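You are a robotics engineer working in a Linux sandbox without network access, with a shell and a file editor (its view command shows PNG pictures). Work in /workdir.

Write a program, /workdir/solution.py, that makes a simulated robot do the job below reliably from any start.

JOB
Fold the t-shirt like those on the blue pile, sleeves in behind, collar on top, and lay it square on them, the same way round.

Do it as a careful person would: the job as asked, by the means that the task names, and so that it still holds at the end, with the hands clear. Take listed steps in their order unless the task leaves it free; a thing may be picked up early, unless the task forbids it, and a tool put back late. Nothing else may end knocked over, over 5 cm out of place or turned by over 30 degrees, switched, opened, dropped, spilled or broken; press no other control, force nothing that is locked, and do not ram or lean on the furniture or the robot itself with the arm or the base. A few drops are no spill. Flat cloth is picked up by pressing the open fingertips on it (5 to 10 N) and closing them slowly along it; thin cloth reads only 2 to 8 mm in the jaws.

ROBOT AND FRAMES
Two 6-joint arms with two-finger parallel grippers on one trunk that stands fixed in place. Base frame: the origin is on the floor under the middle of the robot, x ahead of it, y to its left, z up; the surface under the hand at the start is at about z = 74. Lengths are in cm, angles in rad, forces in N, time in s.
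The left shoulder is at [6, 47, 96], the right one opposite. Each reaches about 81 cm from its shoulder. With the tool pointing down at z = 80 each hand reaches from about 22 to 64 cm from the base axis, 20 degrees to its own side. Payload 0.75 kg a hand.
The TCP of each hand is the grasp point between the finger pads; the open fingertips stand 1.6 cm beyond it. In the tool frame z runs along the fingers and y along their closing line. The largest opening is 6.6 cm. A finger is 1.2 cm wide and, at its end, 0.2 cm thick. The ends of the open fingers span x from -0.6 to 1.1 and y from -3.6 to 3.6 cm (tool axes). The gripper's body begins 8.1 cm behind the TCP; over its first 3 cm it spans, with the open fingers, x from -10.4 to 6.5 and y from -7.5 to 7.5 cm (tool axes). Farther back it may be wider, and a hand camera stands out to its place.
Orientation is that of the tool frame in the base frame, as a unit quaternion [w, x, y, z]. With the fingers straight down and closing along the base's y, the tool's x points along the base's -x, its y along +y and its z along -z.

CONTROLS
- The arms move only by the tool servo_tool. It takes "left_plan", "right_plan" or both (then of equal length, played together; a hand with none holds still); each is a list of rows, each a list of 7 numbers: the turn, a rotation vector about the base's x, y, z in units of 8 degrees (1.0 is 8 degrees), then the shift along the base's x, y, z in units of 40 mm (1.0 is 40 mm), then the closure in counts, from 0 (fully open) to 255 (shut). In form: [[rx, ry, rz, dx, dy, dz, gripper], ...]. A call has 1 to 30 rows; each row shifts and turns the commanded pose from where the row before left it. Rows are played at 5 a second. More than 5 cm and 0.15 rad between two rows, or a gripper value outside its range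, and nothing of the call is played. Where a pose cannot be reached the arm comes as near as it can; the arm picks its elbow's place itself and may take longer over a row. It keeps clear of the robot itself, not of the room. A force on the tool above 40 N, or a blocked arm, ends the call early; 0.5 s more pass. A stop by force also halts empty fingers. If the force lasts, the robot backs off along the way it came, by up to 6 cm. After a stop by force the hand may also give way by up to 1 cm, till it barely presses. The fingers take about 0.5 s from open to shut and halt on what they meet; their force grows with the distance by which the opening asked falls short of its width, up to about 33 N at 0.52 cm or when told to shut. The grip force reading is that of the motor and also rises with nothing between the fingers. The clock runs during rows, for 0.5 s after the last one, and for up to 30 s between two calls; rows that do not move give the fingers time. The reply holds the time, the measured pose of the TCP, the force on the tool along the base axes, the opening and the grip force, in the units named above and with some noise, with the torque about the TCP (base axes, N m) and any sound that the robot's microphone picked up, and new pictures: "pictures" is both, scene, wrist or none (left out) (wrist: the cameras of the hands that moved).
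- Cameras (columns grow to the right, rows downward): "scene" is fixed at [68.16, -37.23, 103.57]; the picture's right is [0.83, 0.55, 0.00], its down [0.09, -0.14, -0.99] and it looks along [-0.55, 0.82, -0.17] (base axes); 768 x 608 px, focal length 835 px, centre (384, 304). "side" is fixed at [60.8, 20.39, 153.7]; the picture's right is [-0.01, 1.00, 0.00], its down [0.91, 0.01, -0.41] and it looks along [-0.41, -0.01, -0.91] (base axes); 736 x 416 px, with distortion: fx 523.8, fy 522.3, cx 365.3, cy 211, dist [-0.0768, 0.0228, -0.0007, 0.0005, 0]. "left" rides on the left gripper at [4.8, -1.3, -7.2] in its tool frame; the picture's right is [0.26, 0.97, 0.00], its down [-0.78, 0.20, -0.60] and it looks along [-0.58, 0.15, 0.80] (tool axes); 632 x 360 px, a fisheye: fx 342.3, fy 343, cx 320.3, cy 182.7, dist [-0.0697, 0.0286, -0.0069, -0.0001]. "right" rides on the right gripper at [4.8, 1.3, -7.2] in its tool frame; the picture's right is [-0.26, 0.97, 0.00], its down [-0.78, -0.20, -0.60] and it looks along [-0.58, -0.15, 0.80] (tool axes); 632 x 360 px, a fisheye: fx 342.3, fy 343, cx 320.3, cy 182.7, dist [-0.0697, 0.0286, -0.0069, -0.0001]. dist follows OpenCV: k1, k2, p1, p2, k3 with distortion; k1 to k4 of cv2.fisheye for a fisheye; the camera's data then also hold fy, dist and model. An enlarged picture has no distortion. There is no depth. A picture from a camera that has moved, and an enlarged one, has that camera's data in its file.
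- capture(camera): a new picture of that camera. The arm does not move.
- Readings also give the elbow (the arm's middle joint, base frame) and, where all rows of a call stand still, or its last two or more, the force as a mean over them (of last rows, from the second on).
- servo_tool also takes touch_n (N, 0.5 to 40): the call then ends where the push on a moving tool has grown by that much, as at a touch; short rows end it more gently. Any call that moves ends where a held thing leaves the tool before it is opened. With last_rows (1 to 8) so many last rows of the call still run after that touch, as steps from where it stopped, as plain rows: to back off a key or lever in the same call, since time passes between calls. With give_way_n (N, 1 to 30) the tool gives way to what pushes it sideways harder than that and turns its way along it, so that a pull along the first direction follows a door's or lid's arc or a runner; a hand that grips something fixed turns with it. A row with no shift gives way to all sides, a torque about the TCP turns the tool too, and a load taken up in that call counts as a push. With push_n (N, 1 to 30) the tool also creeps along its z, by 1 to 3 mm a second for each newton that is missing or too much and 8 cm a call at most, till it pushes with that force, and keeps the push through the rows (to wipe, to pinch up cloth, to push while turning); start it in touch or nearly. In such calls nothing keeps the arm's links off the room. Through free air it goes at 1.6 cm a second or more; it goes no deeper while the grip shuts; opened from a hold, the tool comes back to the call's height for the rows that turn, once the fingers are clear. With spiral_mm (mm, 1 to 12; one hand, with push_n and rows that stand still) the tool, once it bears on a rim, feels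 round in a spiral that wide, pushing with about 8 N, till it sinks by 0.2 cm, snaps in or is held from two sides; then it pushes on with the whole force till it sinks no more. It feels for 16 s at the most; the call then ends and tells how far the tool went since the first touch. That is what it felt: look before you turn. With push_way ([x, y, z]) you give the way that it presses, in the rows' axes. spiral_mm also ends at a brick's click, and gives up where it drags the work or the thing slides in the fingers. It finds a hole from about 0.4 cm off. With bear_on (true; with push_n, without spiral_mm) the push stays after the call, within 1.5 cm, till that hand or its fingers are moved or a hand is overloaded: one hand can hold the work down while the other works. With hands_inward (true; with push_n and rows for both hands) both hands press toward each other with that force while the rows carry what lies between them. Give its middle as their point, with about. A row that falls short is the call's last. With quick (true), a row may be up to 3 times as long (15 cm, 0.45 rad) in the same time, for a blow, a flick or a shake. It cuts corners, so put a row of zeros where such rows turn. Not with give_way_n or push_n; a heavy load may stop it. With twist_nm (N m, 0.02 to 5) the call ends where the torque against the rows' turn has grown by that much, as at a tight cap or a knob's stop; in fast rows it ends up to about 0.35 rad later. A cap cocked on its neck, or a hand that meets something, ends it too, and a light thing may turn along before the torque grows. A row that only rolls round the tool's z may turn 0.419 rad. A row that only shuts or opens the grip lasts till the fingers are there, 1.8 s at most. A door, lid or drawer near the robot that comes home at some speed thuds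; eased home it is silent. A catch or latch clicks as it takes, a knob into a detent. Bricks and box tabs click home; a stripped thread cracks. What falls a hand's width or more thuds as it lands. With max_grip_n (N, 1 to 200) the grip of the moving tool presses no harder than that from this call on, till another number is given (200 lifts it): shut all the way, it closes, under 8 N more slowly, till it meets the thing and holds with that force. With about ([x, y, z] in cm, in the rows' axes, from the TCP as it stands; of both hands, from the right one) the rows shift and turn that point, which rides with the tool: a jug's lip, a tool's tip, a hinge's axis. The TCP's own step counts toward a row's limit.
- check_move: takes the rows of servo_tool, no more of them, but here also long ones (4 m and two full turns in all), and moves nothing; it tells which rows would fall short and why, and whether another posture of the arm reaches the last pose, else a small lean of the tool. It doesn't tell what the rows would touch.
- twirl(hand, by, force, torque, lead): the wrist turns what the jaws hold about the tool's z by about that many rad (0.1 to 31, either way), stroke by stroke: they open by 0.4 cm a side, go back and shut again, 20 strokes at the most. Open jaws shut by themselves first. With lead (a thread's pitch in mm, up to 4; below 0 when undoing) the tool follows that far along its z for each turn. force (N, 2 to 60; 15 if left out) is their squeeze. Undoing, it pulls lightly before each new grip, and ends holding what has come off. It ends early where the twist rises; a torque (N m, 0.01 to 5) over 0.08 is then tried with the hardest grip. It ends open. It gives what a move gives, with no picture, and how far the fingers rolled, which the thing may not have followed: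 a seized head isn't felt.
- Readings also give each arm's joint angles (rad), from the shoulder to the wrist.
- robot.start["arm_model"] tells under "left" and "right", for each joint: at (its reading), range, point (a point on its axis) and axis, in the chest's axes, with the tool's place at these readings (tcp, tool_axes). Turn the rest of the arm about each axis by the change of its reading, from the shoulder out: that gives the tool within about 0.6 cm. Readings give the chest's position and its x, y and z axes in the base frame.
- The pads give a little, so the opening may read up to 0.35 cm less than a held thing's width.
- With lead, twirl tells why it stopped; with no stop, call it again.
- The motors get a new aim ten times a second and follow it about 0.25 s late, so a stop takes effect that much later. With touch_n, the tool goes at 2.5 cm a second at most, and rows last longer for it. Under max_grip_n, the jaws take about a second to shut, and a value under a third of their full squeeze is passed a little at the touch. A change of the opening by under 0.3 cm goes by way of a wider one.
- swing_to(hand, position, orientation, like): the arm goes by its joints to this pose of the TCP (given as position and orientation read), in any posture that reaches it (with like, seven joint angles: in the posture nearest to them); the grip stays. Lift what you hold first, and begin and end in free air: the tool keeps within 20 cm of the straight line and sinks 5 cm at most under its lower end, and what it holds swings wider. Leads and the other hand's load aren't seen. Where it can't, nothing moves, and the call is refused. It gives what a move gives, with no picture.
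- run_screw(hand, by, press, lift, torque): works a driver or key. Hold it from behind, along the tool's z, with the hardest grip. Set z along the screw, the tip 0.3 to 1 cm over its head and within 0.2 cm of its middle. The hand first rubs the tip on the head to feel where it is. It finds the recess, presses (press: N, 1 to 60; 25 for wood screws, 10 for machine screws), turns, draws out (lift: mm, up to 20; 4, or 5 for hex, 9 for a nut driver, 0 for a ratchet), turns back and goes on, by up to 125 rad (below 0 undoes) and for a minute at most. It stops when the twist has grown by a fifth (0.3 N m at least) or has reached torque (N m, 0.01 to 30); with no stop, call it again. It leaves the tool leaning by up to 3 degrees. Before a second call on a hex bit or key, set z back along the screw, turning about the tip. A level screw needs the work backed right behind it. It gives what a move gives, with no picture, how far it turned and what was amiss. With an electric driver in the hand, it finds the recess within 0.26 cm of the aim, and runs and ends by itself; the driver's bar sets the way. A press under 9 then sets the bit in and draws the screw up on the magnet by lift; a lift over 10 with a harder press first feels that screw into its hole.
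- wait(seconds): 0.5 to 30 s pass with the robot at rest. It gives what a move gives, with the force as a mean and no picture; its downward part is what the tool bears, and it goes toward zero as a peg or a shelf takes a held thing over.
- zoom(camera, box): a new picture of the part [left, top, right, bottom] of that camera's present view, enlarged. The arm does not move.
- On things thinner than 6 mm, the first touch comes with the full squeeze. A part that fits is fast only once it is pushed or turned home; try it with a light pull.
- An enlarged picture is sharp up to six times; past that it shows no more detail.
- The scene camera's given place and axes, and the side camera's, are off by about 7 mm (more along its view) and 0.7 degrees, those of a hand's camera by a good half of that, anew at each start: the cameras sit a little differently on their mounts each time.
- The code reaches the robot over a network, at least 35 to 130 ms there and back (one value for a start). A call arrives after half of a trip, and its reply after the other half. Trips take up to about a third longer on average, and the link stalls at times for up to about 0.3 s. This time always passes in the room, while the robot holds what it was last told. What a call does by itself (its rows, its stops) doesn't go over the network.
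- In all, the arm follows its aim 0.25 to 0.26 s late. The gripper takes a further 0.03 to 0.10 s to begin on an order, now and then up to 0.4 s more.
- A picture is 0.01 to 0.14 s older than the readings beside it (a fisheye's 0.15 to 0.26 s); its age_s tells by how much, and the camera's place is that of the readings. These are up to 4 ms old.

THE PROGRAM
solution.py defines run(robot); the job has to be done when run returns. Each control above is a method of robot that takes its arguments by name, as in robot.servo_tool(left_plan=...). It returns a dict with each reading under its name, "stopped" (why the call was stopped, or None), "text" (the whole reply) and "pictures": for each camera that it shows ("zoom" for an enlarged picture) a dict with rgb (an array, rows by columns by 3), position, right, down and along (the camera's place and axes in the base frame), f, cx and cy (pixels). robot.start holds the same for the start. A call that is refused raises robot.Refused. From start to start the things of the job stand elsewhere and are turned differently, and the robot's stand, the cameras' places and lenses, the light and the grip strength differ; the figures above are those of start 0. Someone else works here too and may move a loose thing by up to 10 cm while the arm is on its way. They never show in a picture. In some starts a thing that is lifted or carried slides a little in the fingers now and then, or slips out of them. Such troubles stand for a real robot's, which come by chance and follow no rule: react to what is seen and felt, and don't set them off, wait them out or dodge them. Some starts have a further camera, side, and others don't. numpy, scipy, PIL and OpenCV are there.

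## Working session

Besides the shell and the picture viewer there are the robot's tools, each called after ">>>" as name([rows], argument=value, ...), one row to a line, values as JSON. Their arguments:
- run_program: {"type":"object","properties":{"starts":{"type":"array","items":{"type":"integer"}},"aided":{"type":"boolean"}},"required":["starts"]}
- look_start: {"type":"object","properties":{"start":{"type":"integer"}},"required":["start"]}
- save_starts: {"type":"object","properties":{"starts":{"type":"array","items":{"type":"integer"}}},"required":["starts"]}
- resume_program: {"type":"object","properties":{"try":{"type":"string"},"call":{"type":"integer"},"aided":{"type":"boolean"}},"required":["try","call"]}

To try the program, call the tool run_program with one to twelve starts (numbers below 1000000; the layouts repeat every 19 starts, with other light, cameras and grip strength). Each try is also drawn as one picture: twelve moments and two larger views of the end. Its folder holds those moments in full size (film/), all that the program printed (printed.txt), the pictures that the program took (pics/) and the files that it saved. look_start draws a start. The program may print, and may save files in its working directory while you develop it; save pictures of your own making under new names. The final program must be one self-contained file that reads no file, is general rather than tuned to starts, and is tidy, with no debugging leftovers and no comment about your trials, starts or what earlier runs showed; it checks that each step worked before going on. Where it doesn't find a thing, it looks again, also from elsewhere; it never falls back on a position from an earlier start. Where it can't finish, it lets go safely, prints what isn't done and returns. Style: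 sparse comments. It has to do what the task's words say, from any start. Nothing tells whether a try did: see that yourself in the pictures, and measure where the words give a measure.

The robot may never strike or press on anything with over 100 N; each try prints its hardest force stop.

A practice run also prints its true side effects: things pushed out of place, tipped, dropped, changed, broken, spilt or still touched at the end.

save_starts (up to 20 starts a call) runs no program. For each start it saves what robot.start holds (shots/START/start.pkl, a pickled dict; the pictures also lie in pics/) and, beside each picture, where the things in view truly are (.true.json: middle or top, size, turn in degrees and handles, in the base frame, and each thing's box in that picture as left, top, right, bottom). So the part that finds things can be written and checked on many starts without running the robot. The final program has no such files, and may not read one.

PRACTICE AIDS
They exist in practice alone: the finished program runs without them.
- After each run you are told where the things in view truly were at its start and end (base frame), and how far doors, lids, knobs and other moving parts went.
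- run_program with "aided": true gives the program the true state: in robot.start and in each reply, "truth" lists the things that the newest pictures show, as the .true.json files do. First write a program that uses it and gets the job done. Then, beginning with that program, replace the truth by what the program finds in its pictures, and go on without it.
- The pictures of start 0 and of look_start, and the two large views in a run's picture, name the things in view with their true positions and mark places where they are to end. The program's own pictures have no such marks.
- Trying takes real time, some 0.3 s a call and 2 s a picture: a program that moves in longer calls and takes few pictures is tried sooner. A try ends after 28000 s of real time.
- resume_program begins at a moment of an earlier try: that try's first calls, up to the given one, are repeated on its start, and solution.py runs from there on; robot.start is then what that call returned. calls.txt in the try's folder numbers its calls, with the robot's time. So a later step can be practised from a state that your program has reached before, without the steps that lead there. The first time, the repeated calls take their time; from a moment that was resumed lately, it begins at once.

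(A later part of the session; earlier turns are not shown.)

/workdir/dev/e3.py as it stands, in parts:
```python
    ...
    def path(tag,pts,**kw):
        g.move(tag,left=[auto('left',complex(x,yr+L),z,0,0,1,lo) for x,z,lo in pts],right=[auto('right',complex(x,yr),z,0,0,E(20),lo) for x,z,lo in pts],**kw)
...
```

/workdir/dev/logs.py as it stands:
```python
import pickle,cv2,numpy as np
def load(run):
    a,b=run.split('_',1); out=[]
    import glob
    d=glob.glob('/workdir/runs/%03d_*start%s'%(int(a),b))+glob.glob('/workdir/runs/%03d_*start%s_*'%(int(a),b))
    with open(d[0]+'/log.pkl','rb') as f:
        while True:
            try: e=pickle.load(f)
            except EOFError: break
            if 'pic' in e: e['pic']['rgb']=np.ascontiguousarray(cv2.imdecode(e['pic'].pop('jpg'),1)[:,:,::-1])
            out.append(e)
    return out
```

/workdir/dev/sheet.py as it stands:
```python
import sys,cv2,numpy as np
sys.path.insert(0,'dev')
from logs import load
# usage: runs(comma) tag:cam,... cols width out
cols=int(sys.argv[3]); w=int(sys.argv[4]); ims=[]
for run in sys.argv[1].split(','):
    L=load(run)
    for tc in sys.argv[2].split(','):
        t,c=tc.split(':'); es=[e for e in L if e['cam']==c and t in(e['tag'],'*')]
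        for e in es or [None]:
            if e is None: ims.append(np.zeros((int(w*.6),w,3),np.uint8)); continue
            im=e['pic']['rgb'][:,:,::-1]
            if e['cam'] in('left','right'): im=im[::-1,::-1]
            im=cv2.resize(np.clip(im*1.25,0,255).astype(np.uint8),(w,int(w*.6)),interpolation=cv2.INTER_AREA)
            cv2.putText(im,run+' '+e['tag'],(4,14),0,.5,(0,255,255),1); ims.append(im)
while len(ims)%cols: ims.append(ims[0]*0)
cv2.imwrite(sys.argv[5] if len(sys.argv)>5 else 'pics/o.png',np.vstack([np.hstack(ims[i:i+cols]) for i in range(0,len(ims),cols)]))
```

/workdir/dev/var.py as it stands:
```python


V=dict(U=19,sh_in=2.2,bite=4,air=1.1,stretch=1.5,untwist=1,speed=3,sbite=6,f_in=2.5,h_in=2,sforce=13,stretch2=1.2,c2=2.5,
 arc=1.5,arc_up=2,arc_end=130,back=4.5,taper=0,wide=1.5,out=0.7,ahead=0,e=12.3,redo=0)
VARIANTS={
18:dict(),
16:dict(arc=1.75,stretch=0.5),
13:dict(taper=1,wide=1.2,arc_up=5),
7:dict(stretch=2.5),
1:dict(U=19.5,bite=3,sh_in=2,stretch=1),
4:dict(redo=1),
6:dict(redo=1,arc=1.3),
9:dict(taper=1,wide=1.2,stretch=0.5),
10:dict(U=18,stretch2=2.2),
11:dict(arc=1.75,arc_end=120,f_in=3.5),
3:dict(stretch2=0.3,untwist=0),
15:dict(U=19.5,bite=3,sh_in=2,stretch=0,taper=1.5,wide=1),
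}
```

View /workdir/pics/a.png

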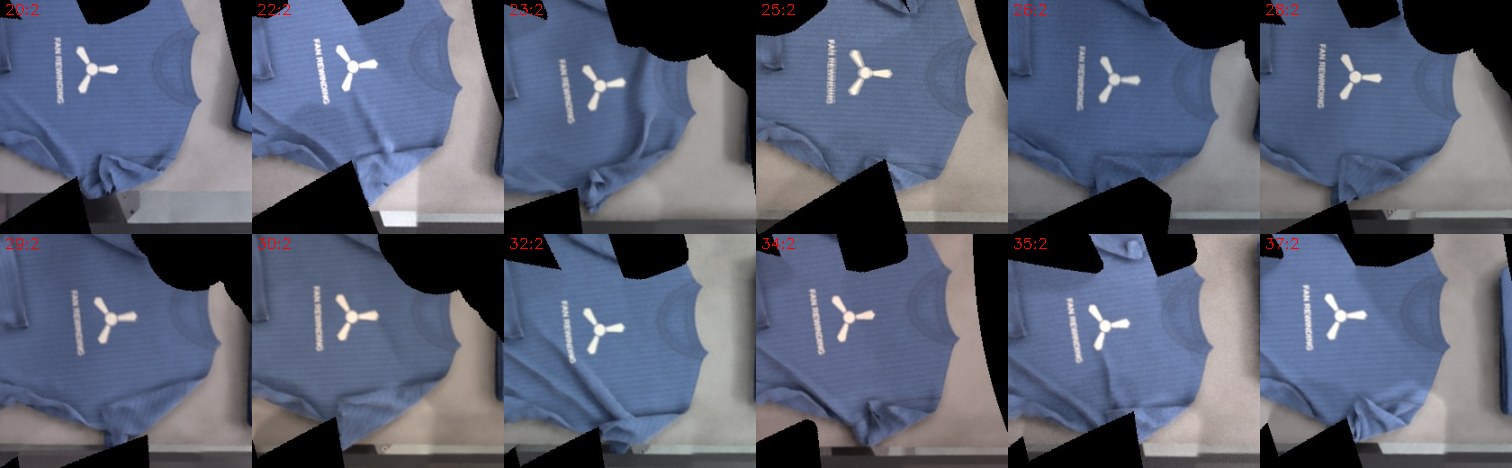

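View /workdir/pics/b.png

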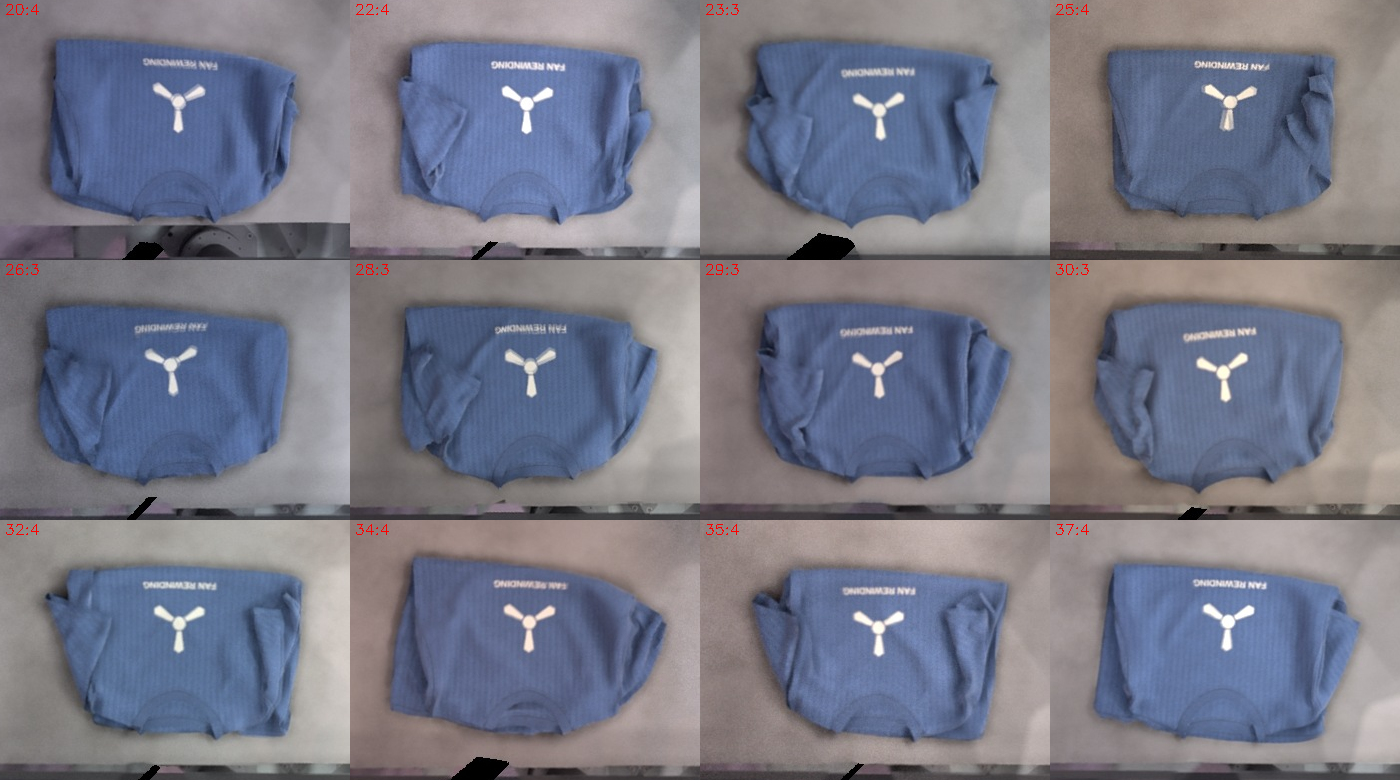

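View /workdir/pics/c.png

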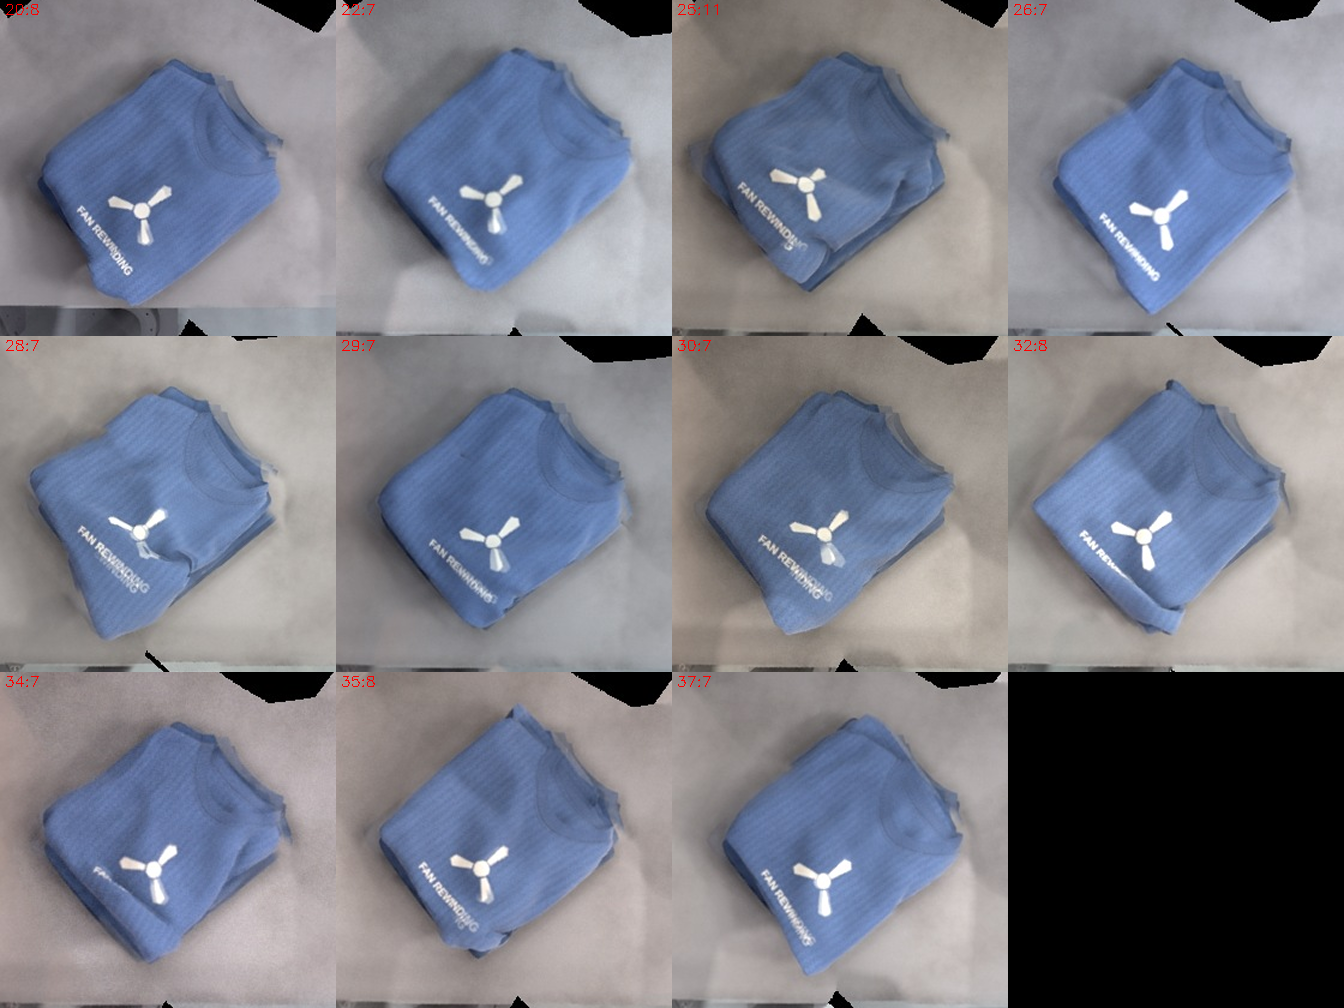

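```bash
cd /workdir && python dev/sheet.py 12_20,12_34,12_25,12_30 'fold_across.carry:scene' 3 480 pics/a.png; python dev/sheet.py 12_20,12_34,12_30,12_26 'fold_sides.carry:scene' 4 400 pics/b.png
```

```text
(no output)
```

View /workdir/pics/a.png

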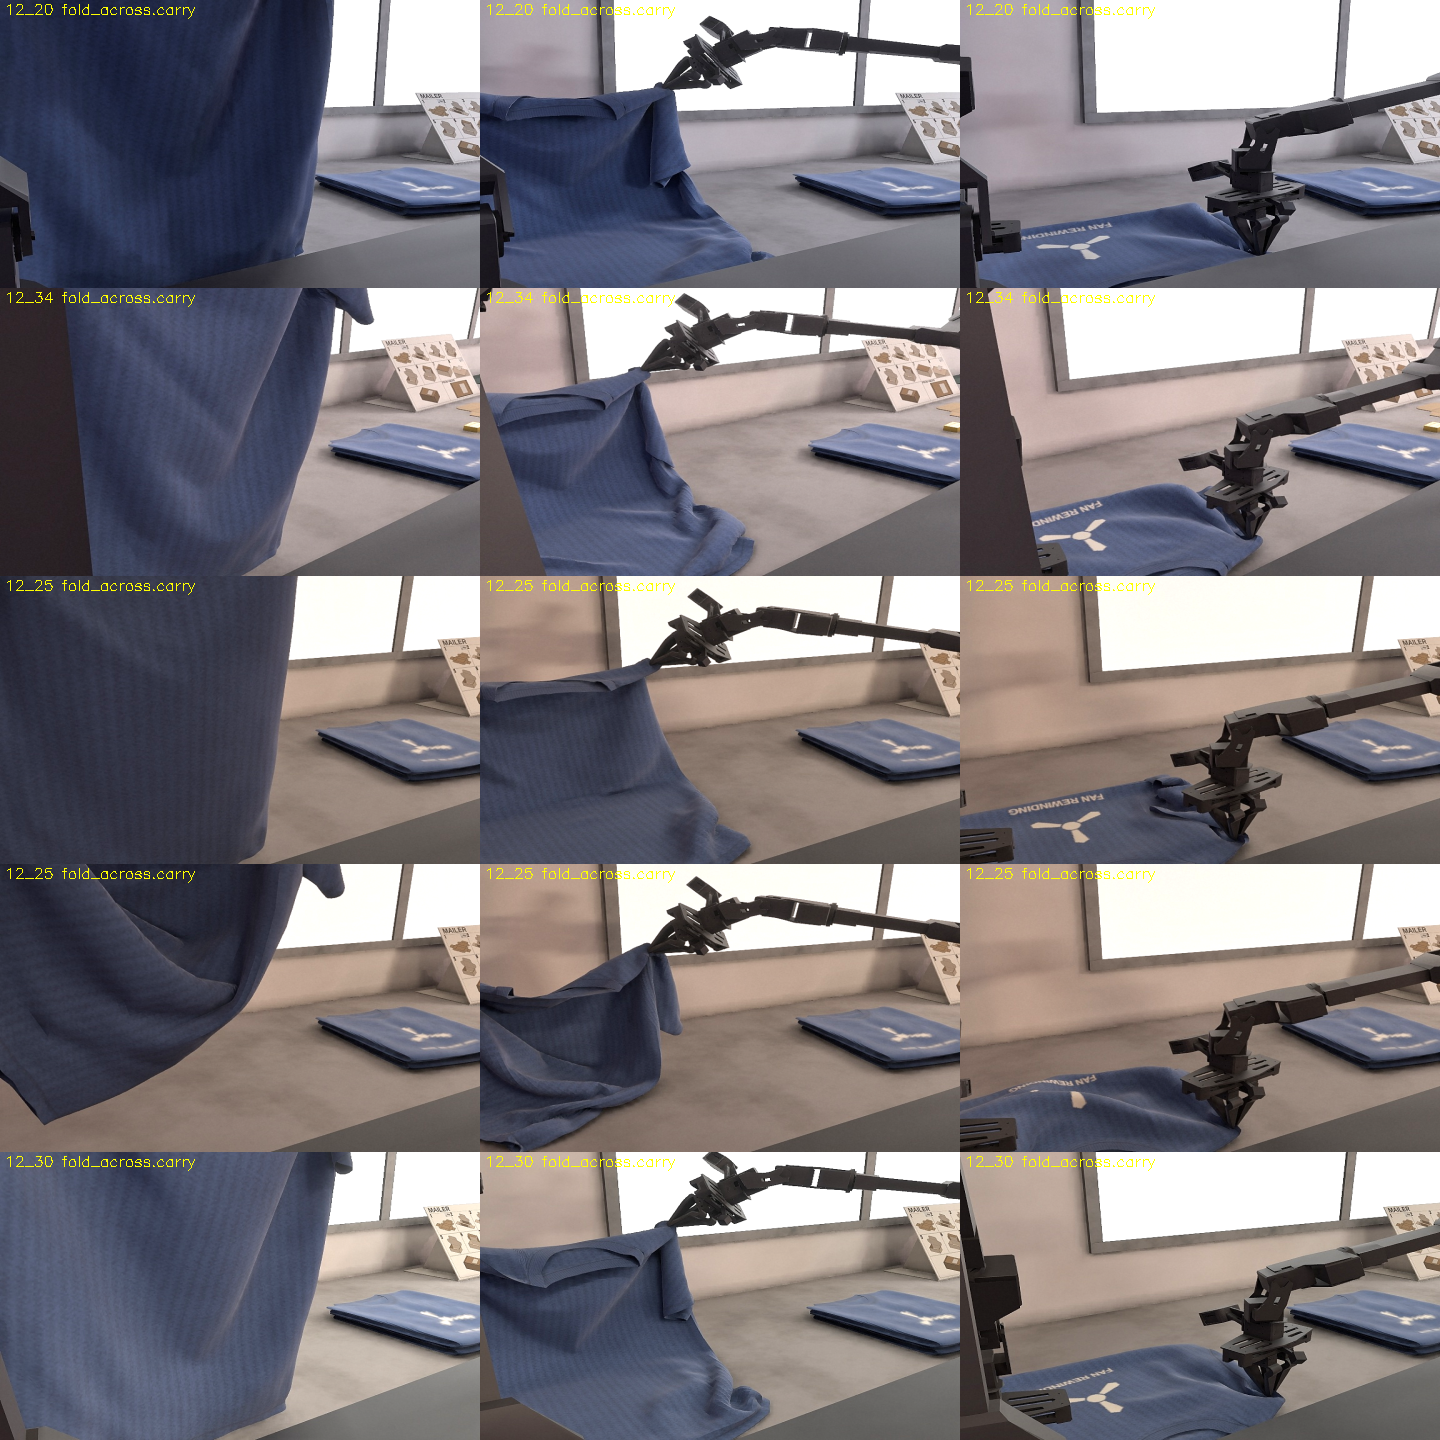

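View /workdir/pics/b.png

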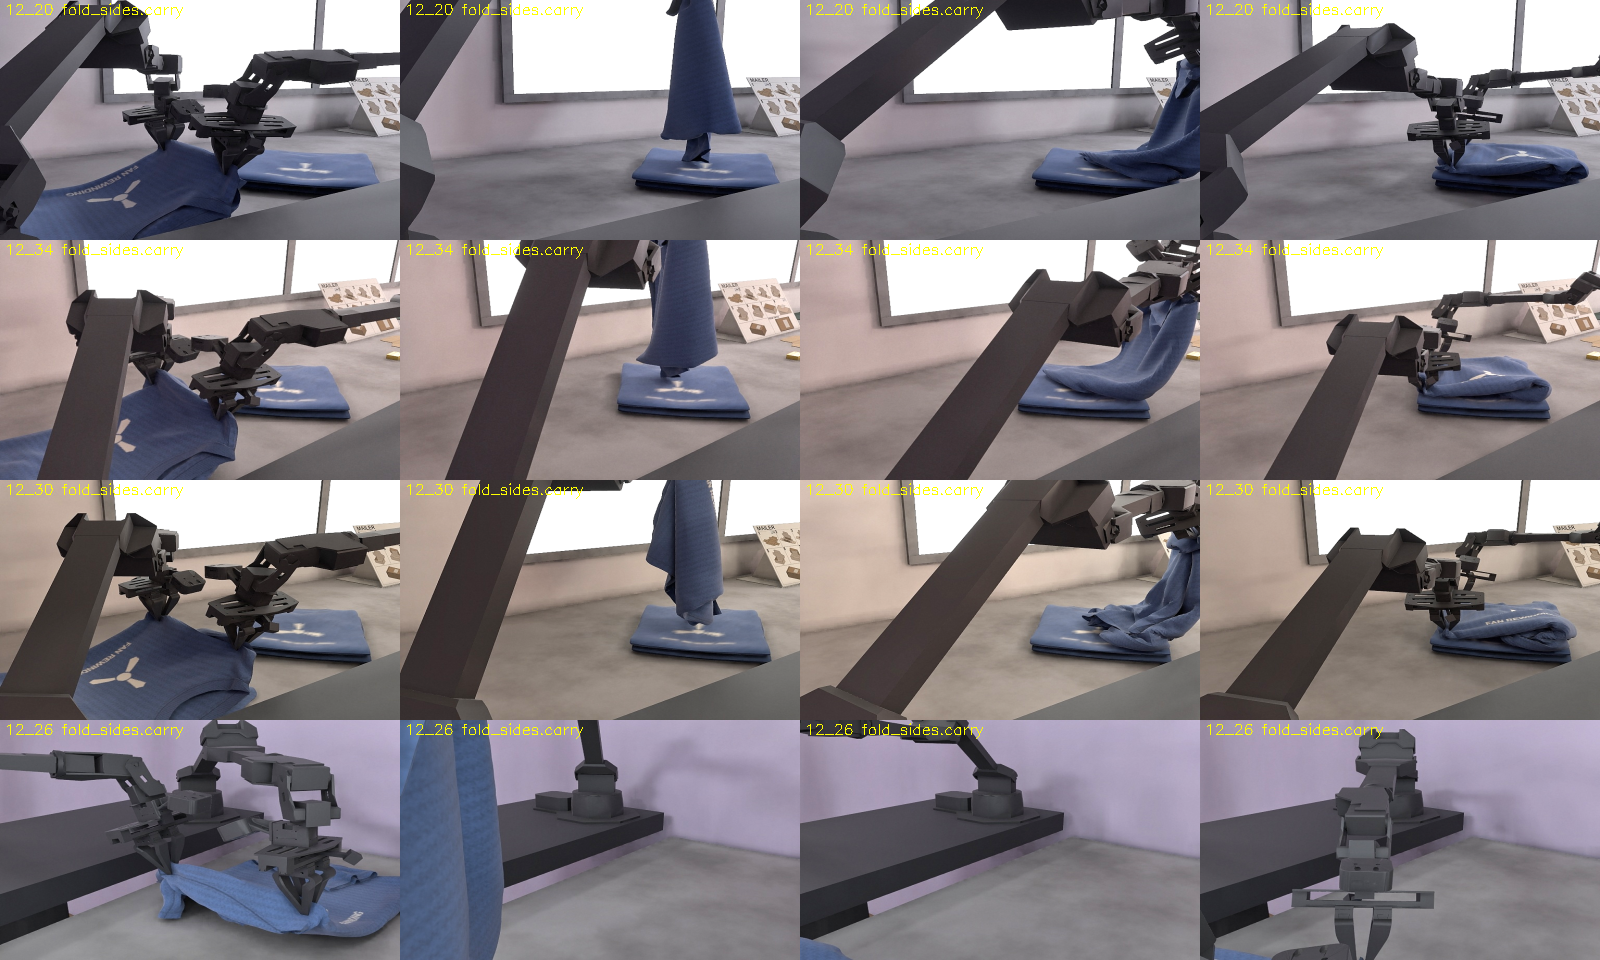

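```bash
cd /workdir && python - <<'E'
import sys,cv2,numpy as np
sys.path.insert(0,'/workdir/dev')
from logs import load
L=load('12_23'); i=max(k for k,e in enumerate(L) if e['tag']=='fold_across')
es=[L[i-3],L[i-1],L[i],L[i+1]]
rows=[np.hstack([cv2.resize(np.clip(e['pic']['rgb'][:,:,::-1]*1.3,0,255).astype(np.uint8),(400,228)) for e in es])]
ims=[]
for r in(20,22,26,29,32,34,35,37):
    for e in load('12_%d'%r):
        if e['tag']=='inspect': ims.append(cv2.resize(np.clip(e['pic']['rgb'][:250,:,::-1]*1.4,0,255).astype(np.uint8),(400,158)))
rows+=[np.hstack(ims[i:i+4]) for i in range(0,len(ims),4)]
cv2.imwrite('/workdir/pics/b.png',np.vstack(rows))
E
```

```text
(no output)
```

View /workdir/pics/b.png

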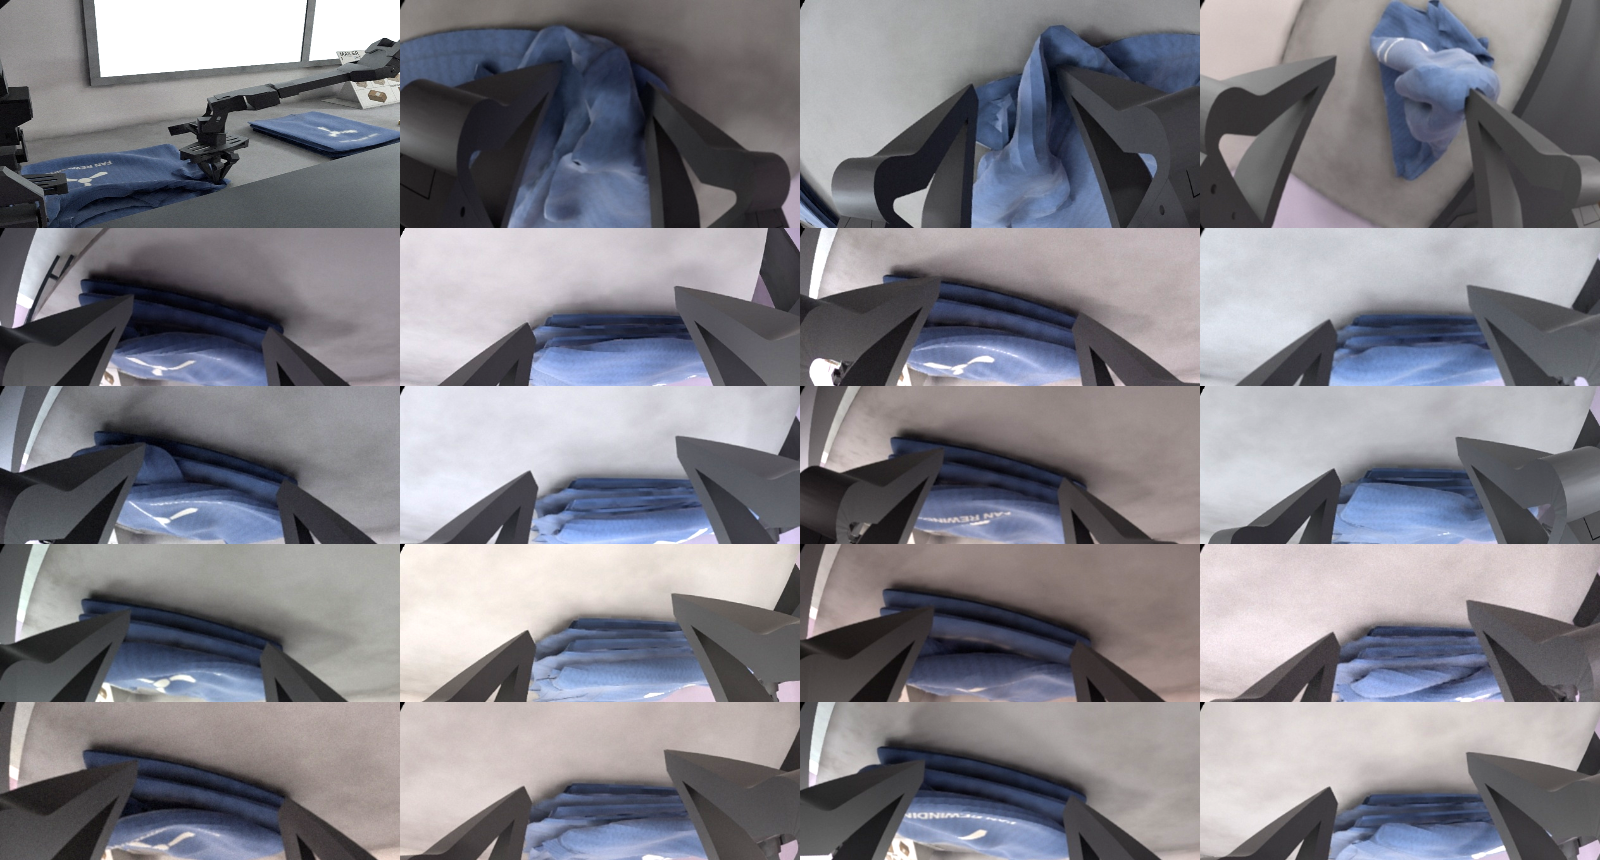

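```bash
cd /workdir && ls && ls dev src && wc -l src/*.py dev/var.py dev/rec.py && cat src/a_core.py
```

```text
dev
old
pics
runs
shots
solution.py
src
start0
dev:
build.sh
cam.py
canon.py
dry.py
dry2.py
e1.py
e2.py
e3.py
e4.py
fake.py
final.py
lib0.py
lib1.py
logs.py
maps.py
pick.py
pnp.py
pnp2.py
pnp3.py
pnp4.py
rec.py
sheet.py
sum.sh
t2.py
t3.py
t4.py
t5.py
t6.py
t7.py
t8.py
tcal.py
var.py

src:
a_core.py
b_eye.py
c_shape.py
d_hands.py
e_job.py
  236 src/a_core.py
  254 src/b_eye.py
  142 src/c_shape.py
  103 src/d_hands.py
  220 src/e_job.py
   18 dev/var.py
   95 dev/rec.py
 1068 total
"""Fold the t-shirt and lay it on the blue pile.

Points on the table are complex numbers x + iy in cm; angles are in degrees.
A pose is [x, y, z of the fingertips, yaw, lean x, lean y, opening].
"""
import contextlib
import itertools

import cv2
import numpy as np
from scipy import ndimage
from scipy.spatial.transform import Rotation as Rot

HANDS = ("left", "right")
OTHER = {"left": "right", "right": "left"}
TABLE = 74.0
OPEN = 6.6
TIP = 1.6
DOWN = Rot.from_matrix(np.diag([-1.0, 1.0, -1.0]))
UP = np.array([0.0, 0.0, 1.0])


class Trouble(Exception):
    pass


def way(angle):
    return np.exp(1j * np.radians(angle))


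def angle(c):
    return np.degrees(np.angle(c))


def unit(c):
    return c / abs(c)


def dot(a, b):
    return (a * np.conj(b)).real


def flat(p):
    return complex(p[0], p[1])


def patch(low, high):
    return np.add.outer(np.linspace(low.real, high.real, 7), 1j * np.linspace(low.imag, high.imag, 7)).ravel()


def raised(at, height):
    return np.stack([at.real, at.imag, np.full(at.shape, TABLE + height)], -1)


def pose(at, height, yaw, lean=0j, opening=0.0):
    return np.array([at.real, at.imag, TABLE + height, yaw, lean.real, lean.imag, opening])


def shifted(q, by=0j, up=0.0, opening=None):
    q = q + [by.real, by.imag, up, 0, 0, 0, 0]
    if opening is not None:
        q[6] = opening
    return q


def attitude(q):
    lean = Rot.from_rotvec(np.stack([q[..., 5], -q[..., 4], 0 * q[..., 4]], -1), degrees=True)
    return lean * Rot.from_rotvec(q[..., 3:4] * UP, degrees=True) * DOWN


def pose_of(tip, turn, yaw_near, opening):
    z = turn.apply(UP)
    lean = unit(flat(z) + 1e-9) * np.degrees(np.arccos(np.clip(-z[2], -1, 1)))
    q = pose(flat(tip), tip[2] - TABLE, yaw_near, lean, opening)
    q[3] -= (attitude(q).inv() * turn).as_rotvec(degrees=True)[2]
    return q


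class Arm:
    """Geometry of one arm, and the fitted difference between its readings and its true pose."""

    SPREAD = np.repeat([2.5, 0.3, 0.25, 0.4, 0.35], [6, 6, 3, 3, 3])
    BODY = np.array([(-10.4, 0, -9.7), (6.5, 0, -9.7), (0, 7.5, -9.7), (0, -7.5, -9.7)])

    def __init__(self, start, hand):
        model = start["arm_model"][hand]
        points = np.array(model["point"])
        self.shoulder = points[1] + start["chest position"]
        self.foot = flat(self.shoulder)
        self.upper = np.linalg.norm(points[3] - points[1])
        self.fore = np.linalg.norm(points[5] - points[3])
        self.hand = np.linalg.norm(model["tcp"] - points[5]) + TIP
        self.errors = np.zeros(len(self.SPREAD))

    def links(self, q):
        tool = attitude(q).as_matrix()
        wrist = q[:3] - self.hand * tool[:, 2]
        d = wrist - self.shoulder
        span = np.linalg.norm(d)
        bend = (self.upper ** 2 + span ** 2 - self.fore ** 2) / (2 * self.upper * span)
        stoop = np.arctan2(abs(flat(d)), d[2]) - np.arccos(min(bend, 1.0))
        out = unit(flat(d)) * np.sin(stoop)
        elbow = self.shoulder + self.upper * np.array([out.real, out.imag, np.cos(stoop)])
        fore = (wrist - elbow) / np.linalg.norm(wrist - elbow)
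        across = np.array([-d[1], d[0], 0]) / abs(flat(d))
        hinge = np.cross(fore, tool[:, 2])
        axes = np.array([UP, across, across, fore, hinge / np.linalg.norm(hinge), tool[:, 2]])
        return elbow, wrist, axes, tool

    def balls(self, q):
        """Centres and radii that cover the forearm and the gripper."""
        elbow, wrist, _, tool = self.links(q)
        gripper = q[:3] + np.array([(0, 0, -4), (0, 0, -11), (0, 0, -17), (-9, 0, -14)]) @ tool.T
        return zip(np.vstack([np.linspace(elbow, wrist, 8), gripper]), [6] * 9 + [9, 7, 6])

    def reaches(self, q):
        elbow, wrist, axes, tool = self.links(q)
        return (np.linalg.norm(wrist - self.shoulder) < self.upper + self.fore - 0.9
                and elbow[2] > self.shoulder[2] + 5.2
                and -0.5 < axes[3] @ axes[5] < 0.975
                and axes[4] @ axes[1] > 0.2
                and axes[4] @ tool[:, 1] > -0.985
                and q[2] + (self.BODY @ tool[2]).min() > TABLE + 1)

    def leaning(self, at, height, yaw, opening=0.0, toward=None, least=0.0, most=100.0, bias=0j):
        """The most upright command that brings the fingertips to the point."""
        toward = unit(at - self.foot) if toward is None else toward
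        for lean in np.arange(least, most, 3.0):
            q = pose(at, height, yaw, bias + toward * lean, opening)
            if self.reaches(q) and self.reaches(self.aimed(q)):
                return self.aimed(q)
        raise Trouble("a place that is needed lies out of reach")

    def eased(self, q):
        """The command, leaning further out if it has to."""
        out = unit(flat(q) - self.foot)
        more = (q + [0, 0, 0, 0, lean * out.real, lean * out.imag, 0] for lean in range(0, 40, 2))
        return next(filter(self.reaches, more), q)

    def level(self, at, height, yaw, opening, least=0.0):
        """Like leaning, with both fingertips at one height and room to press; the yaw yields as far as it must."""
        outward = angle(at - self.foot)
        for most in (32, 47):
            for turn in np.linspace(yaw, outward + 160 * round((yaw - outward) / 200), 12):
                with contextlib.suppress(Trouble):
                    toward = way(turn) * np.sign(dot(way(turn), at - self.foot))
                    return shifted(self.leaning(at, height - 1.5, turn, opening, toward, least, most), up=1.5)
        raise Trouble("a place that is needed lies out of reach")

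    def error_basis(self, q):
        """Maps the error terms to a turn (degrees) about the fingertips and a shift (cm)."""
        elbow, wrist, axes, tool = self.links(q)
        pivots = np.array([self.shoulder, self.shoulder, elbow, wrist, wrist, wrist])
        basis = np.zeros((6, len(self.SPREAD)))
        basis[:3, :6] = basis[:3, 6:12] = axes.T
        basis[3:, 6:12] = np.radians(np.cross(axes, q[:3] - pivots)).T
        basis[3:, 12:15] = np.eye(3)
        basis[:3, 15:18] = basis[3:, 18:] = tool
        return basis

    def aimed(self, q):
        """What to ask for so that the fingers truly get to q."""
        error = self.error_basis(q)[:, :15] @ self.errors[:15]
        return pose_of(q[:3] - error[3:], Rot.from_rotvec(-error[:3], degrees=True) * attitude(q), q[3], q[6])


class Rig:
    """Moves the hands through absolute poses."""

    def __init__(self, robot):
        self.robot = robot
        self.reply = robot.start
        self.arm = {h: Arm(robot.start, h) for h in HANDS}
        self.goal = {h: np.zeros(7) for h in HANDS}
        self.goal = {h: self.read(h) for h in HANDS}
        for q in self.goal.values():
            q[3:6] *= np.abs(q[3:6]).max() > 3

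    def read(self, hand):
        w, *xyz = self.reply[hand + "_orientation"]
        turn = Rot.from_quat([*xyz, w])
        tip = self.reply[hand + "_position"] + turn.apply(TIP * UP)
        return pose_of(tip, turn, self.goal[hand][3], self.reply[hand + "_opening"])

    def force(self, hand):
        return np.array(self.reply.get(hand + "_mean force") or self.reply[hand + "_contact_force"])

    @staticmethod
    def rows(track):
        turns = attitude(track)
        return np.c_[(turns[1:] * turns[:-1].inv()).as_rotvec(degrees=True) / 8,
                     np.diff(track[:, :3] - turns.apply(TIP * UP), axis=0) / 4,
                     np.clip(255 * (1 - track[1:, 6] / OPEN), 0, 255)]

    def tracks(self, paths, step, twist, least, pause):
        tracks = {h: self.goal[h][None] for h in paths}
        for stops in zip(*(np.atleast_2d(p) for p in paths.values())):
            count = least
            while True:
                legs = {h: np.linspace(tracks[h][-1], q, count + 1) for h, q in zip(paths, stops)}
                rows = np.vstack([self.rows(leg) for leg in legs.values()])
                excess = max(np.linalg.norm(rows[:, :3], axis=1).max() * 8 / twist,
                             np.linalg.norm(rows[:, 3:6], axis=1).max() * 4 / step)
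                if excess <= 1:
                    break
                count = max(count + 1, int(count * excess))
            tracks = {h: np.vstack([tracks[h], legs[h][1:]]) for h in paths}
        return {h: np.vstack([t] + [t[-1]] * pause) for h, t in tracks.items()}

    def move(self, paths, step=4.5, least=1, pause=0, **options):
        """Plays the paths together; False if the robot ended the move early."""
        if step > 5:
            options["quick"] = True
        tracks = self.tracks(paths, step, 18 if step > 5 else 8.4, least, pause)
        for first in range(0, len(next(iter(tracks.values()))) - 1, 30):
            parts = {h: t[first:first + 31] for h, t in tracks.items()}
            self.reply = self.robot.servo_tool(**{h + "_plan": self.rows(t).tolist() for h, t in parts.items()},
                                               **options)
            if self.reply["stopped"] or "out of reach" in self.reply["text"]:
                for h, t in parts.items():
                    self.resume_from(h, t)
                return False
            self.goal.update({h: t[-1] for h, t in parts.items()})
        return True

    def resume_from(self, hand, track):
        fine = np.vstack([np.linspace(a, b, 8) for a, b in zip(track, track[1:])])
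        now = self.read(hand)
        gap = np.linalg.norm(fine[:, :3] - now[:3], axis=1) + 15 * (attitude(fine) * attitude(now).inv()).magnitude()
        self.goal[hand] = fine[gap.argmin()]
        if gap.min() > 1.8:
            self.goal[hand][:6] = self.read(hand)[:6]

    def go(self, paths, **options):
        if not self.move(paths, **options):
            raise Trouble("a move was cut short: " + (self.reply["stopped"] or "out of reach"))
```

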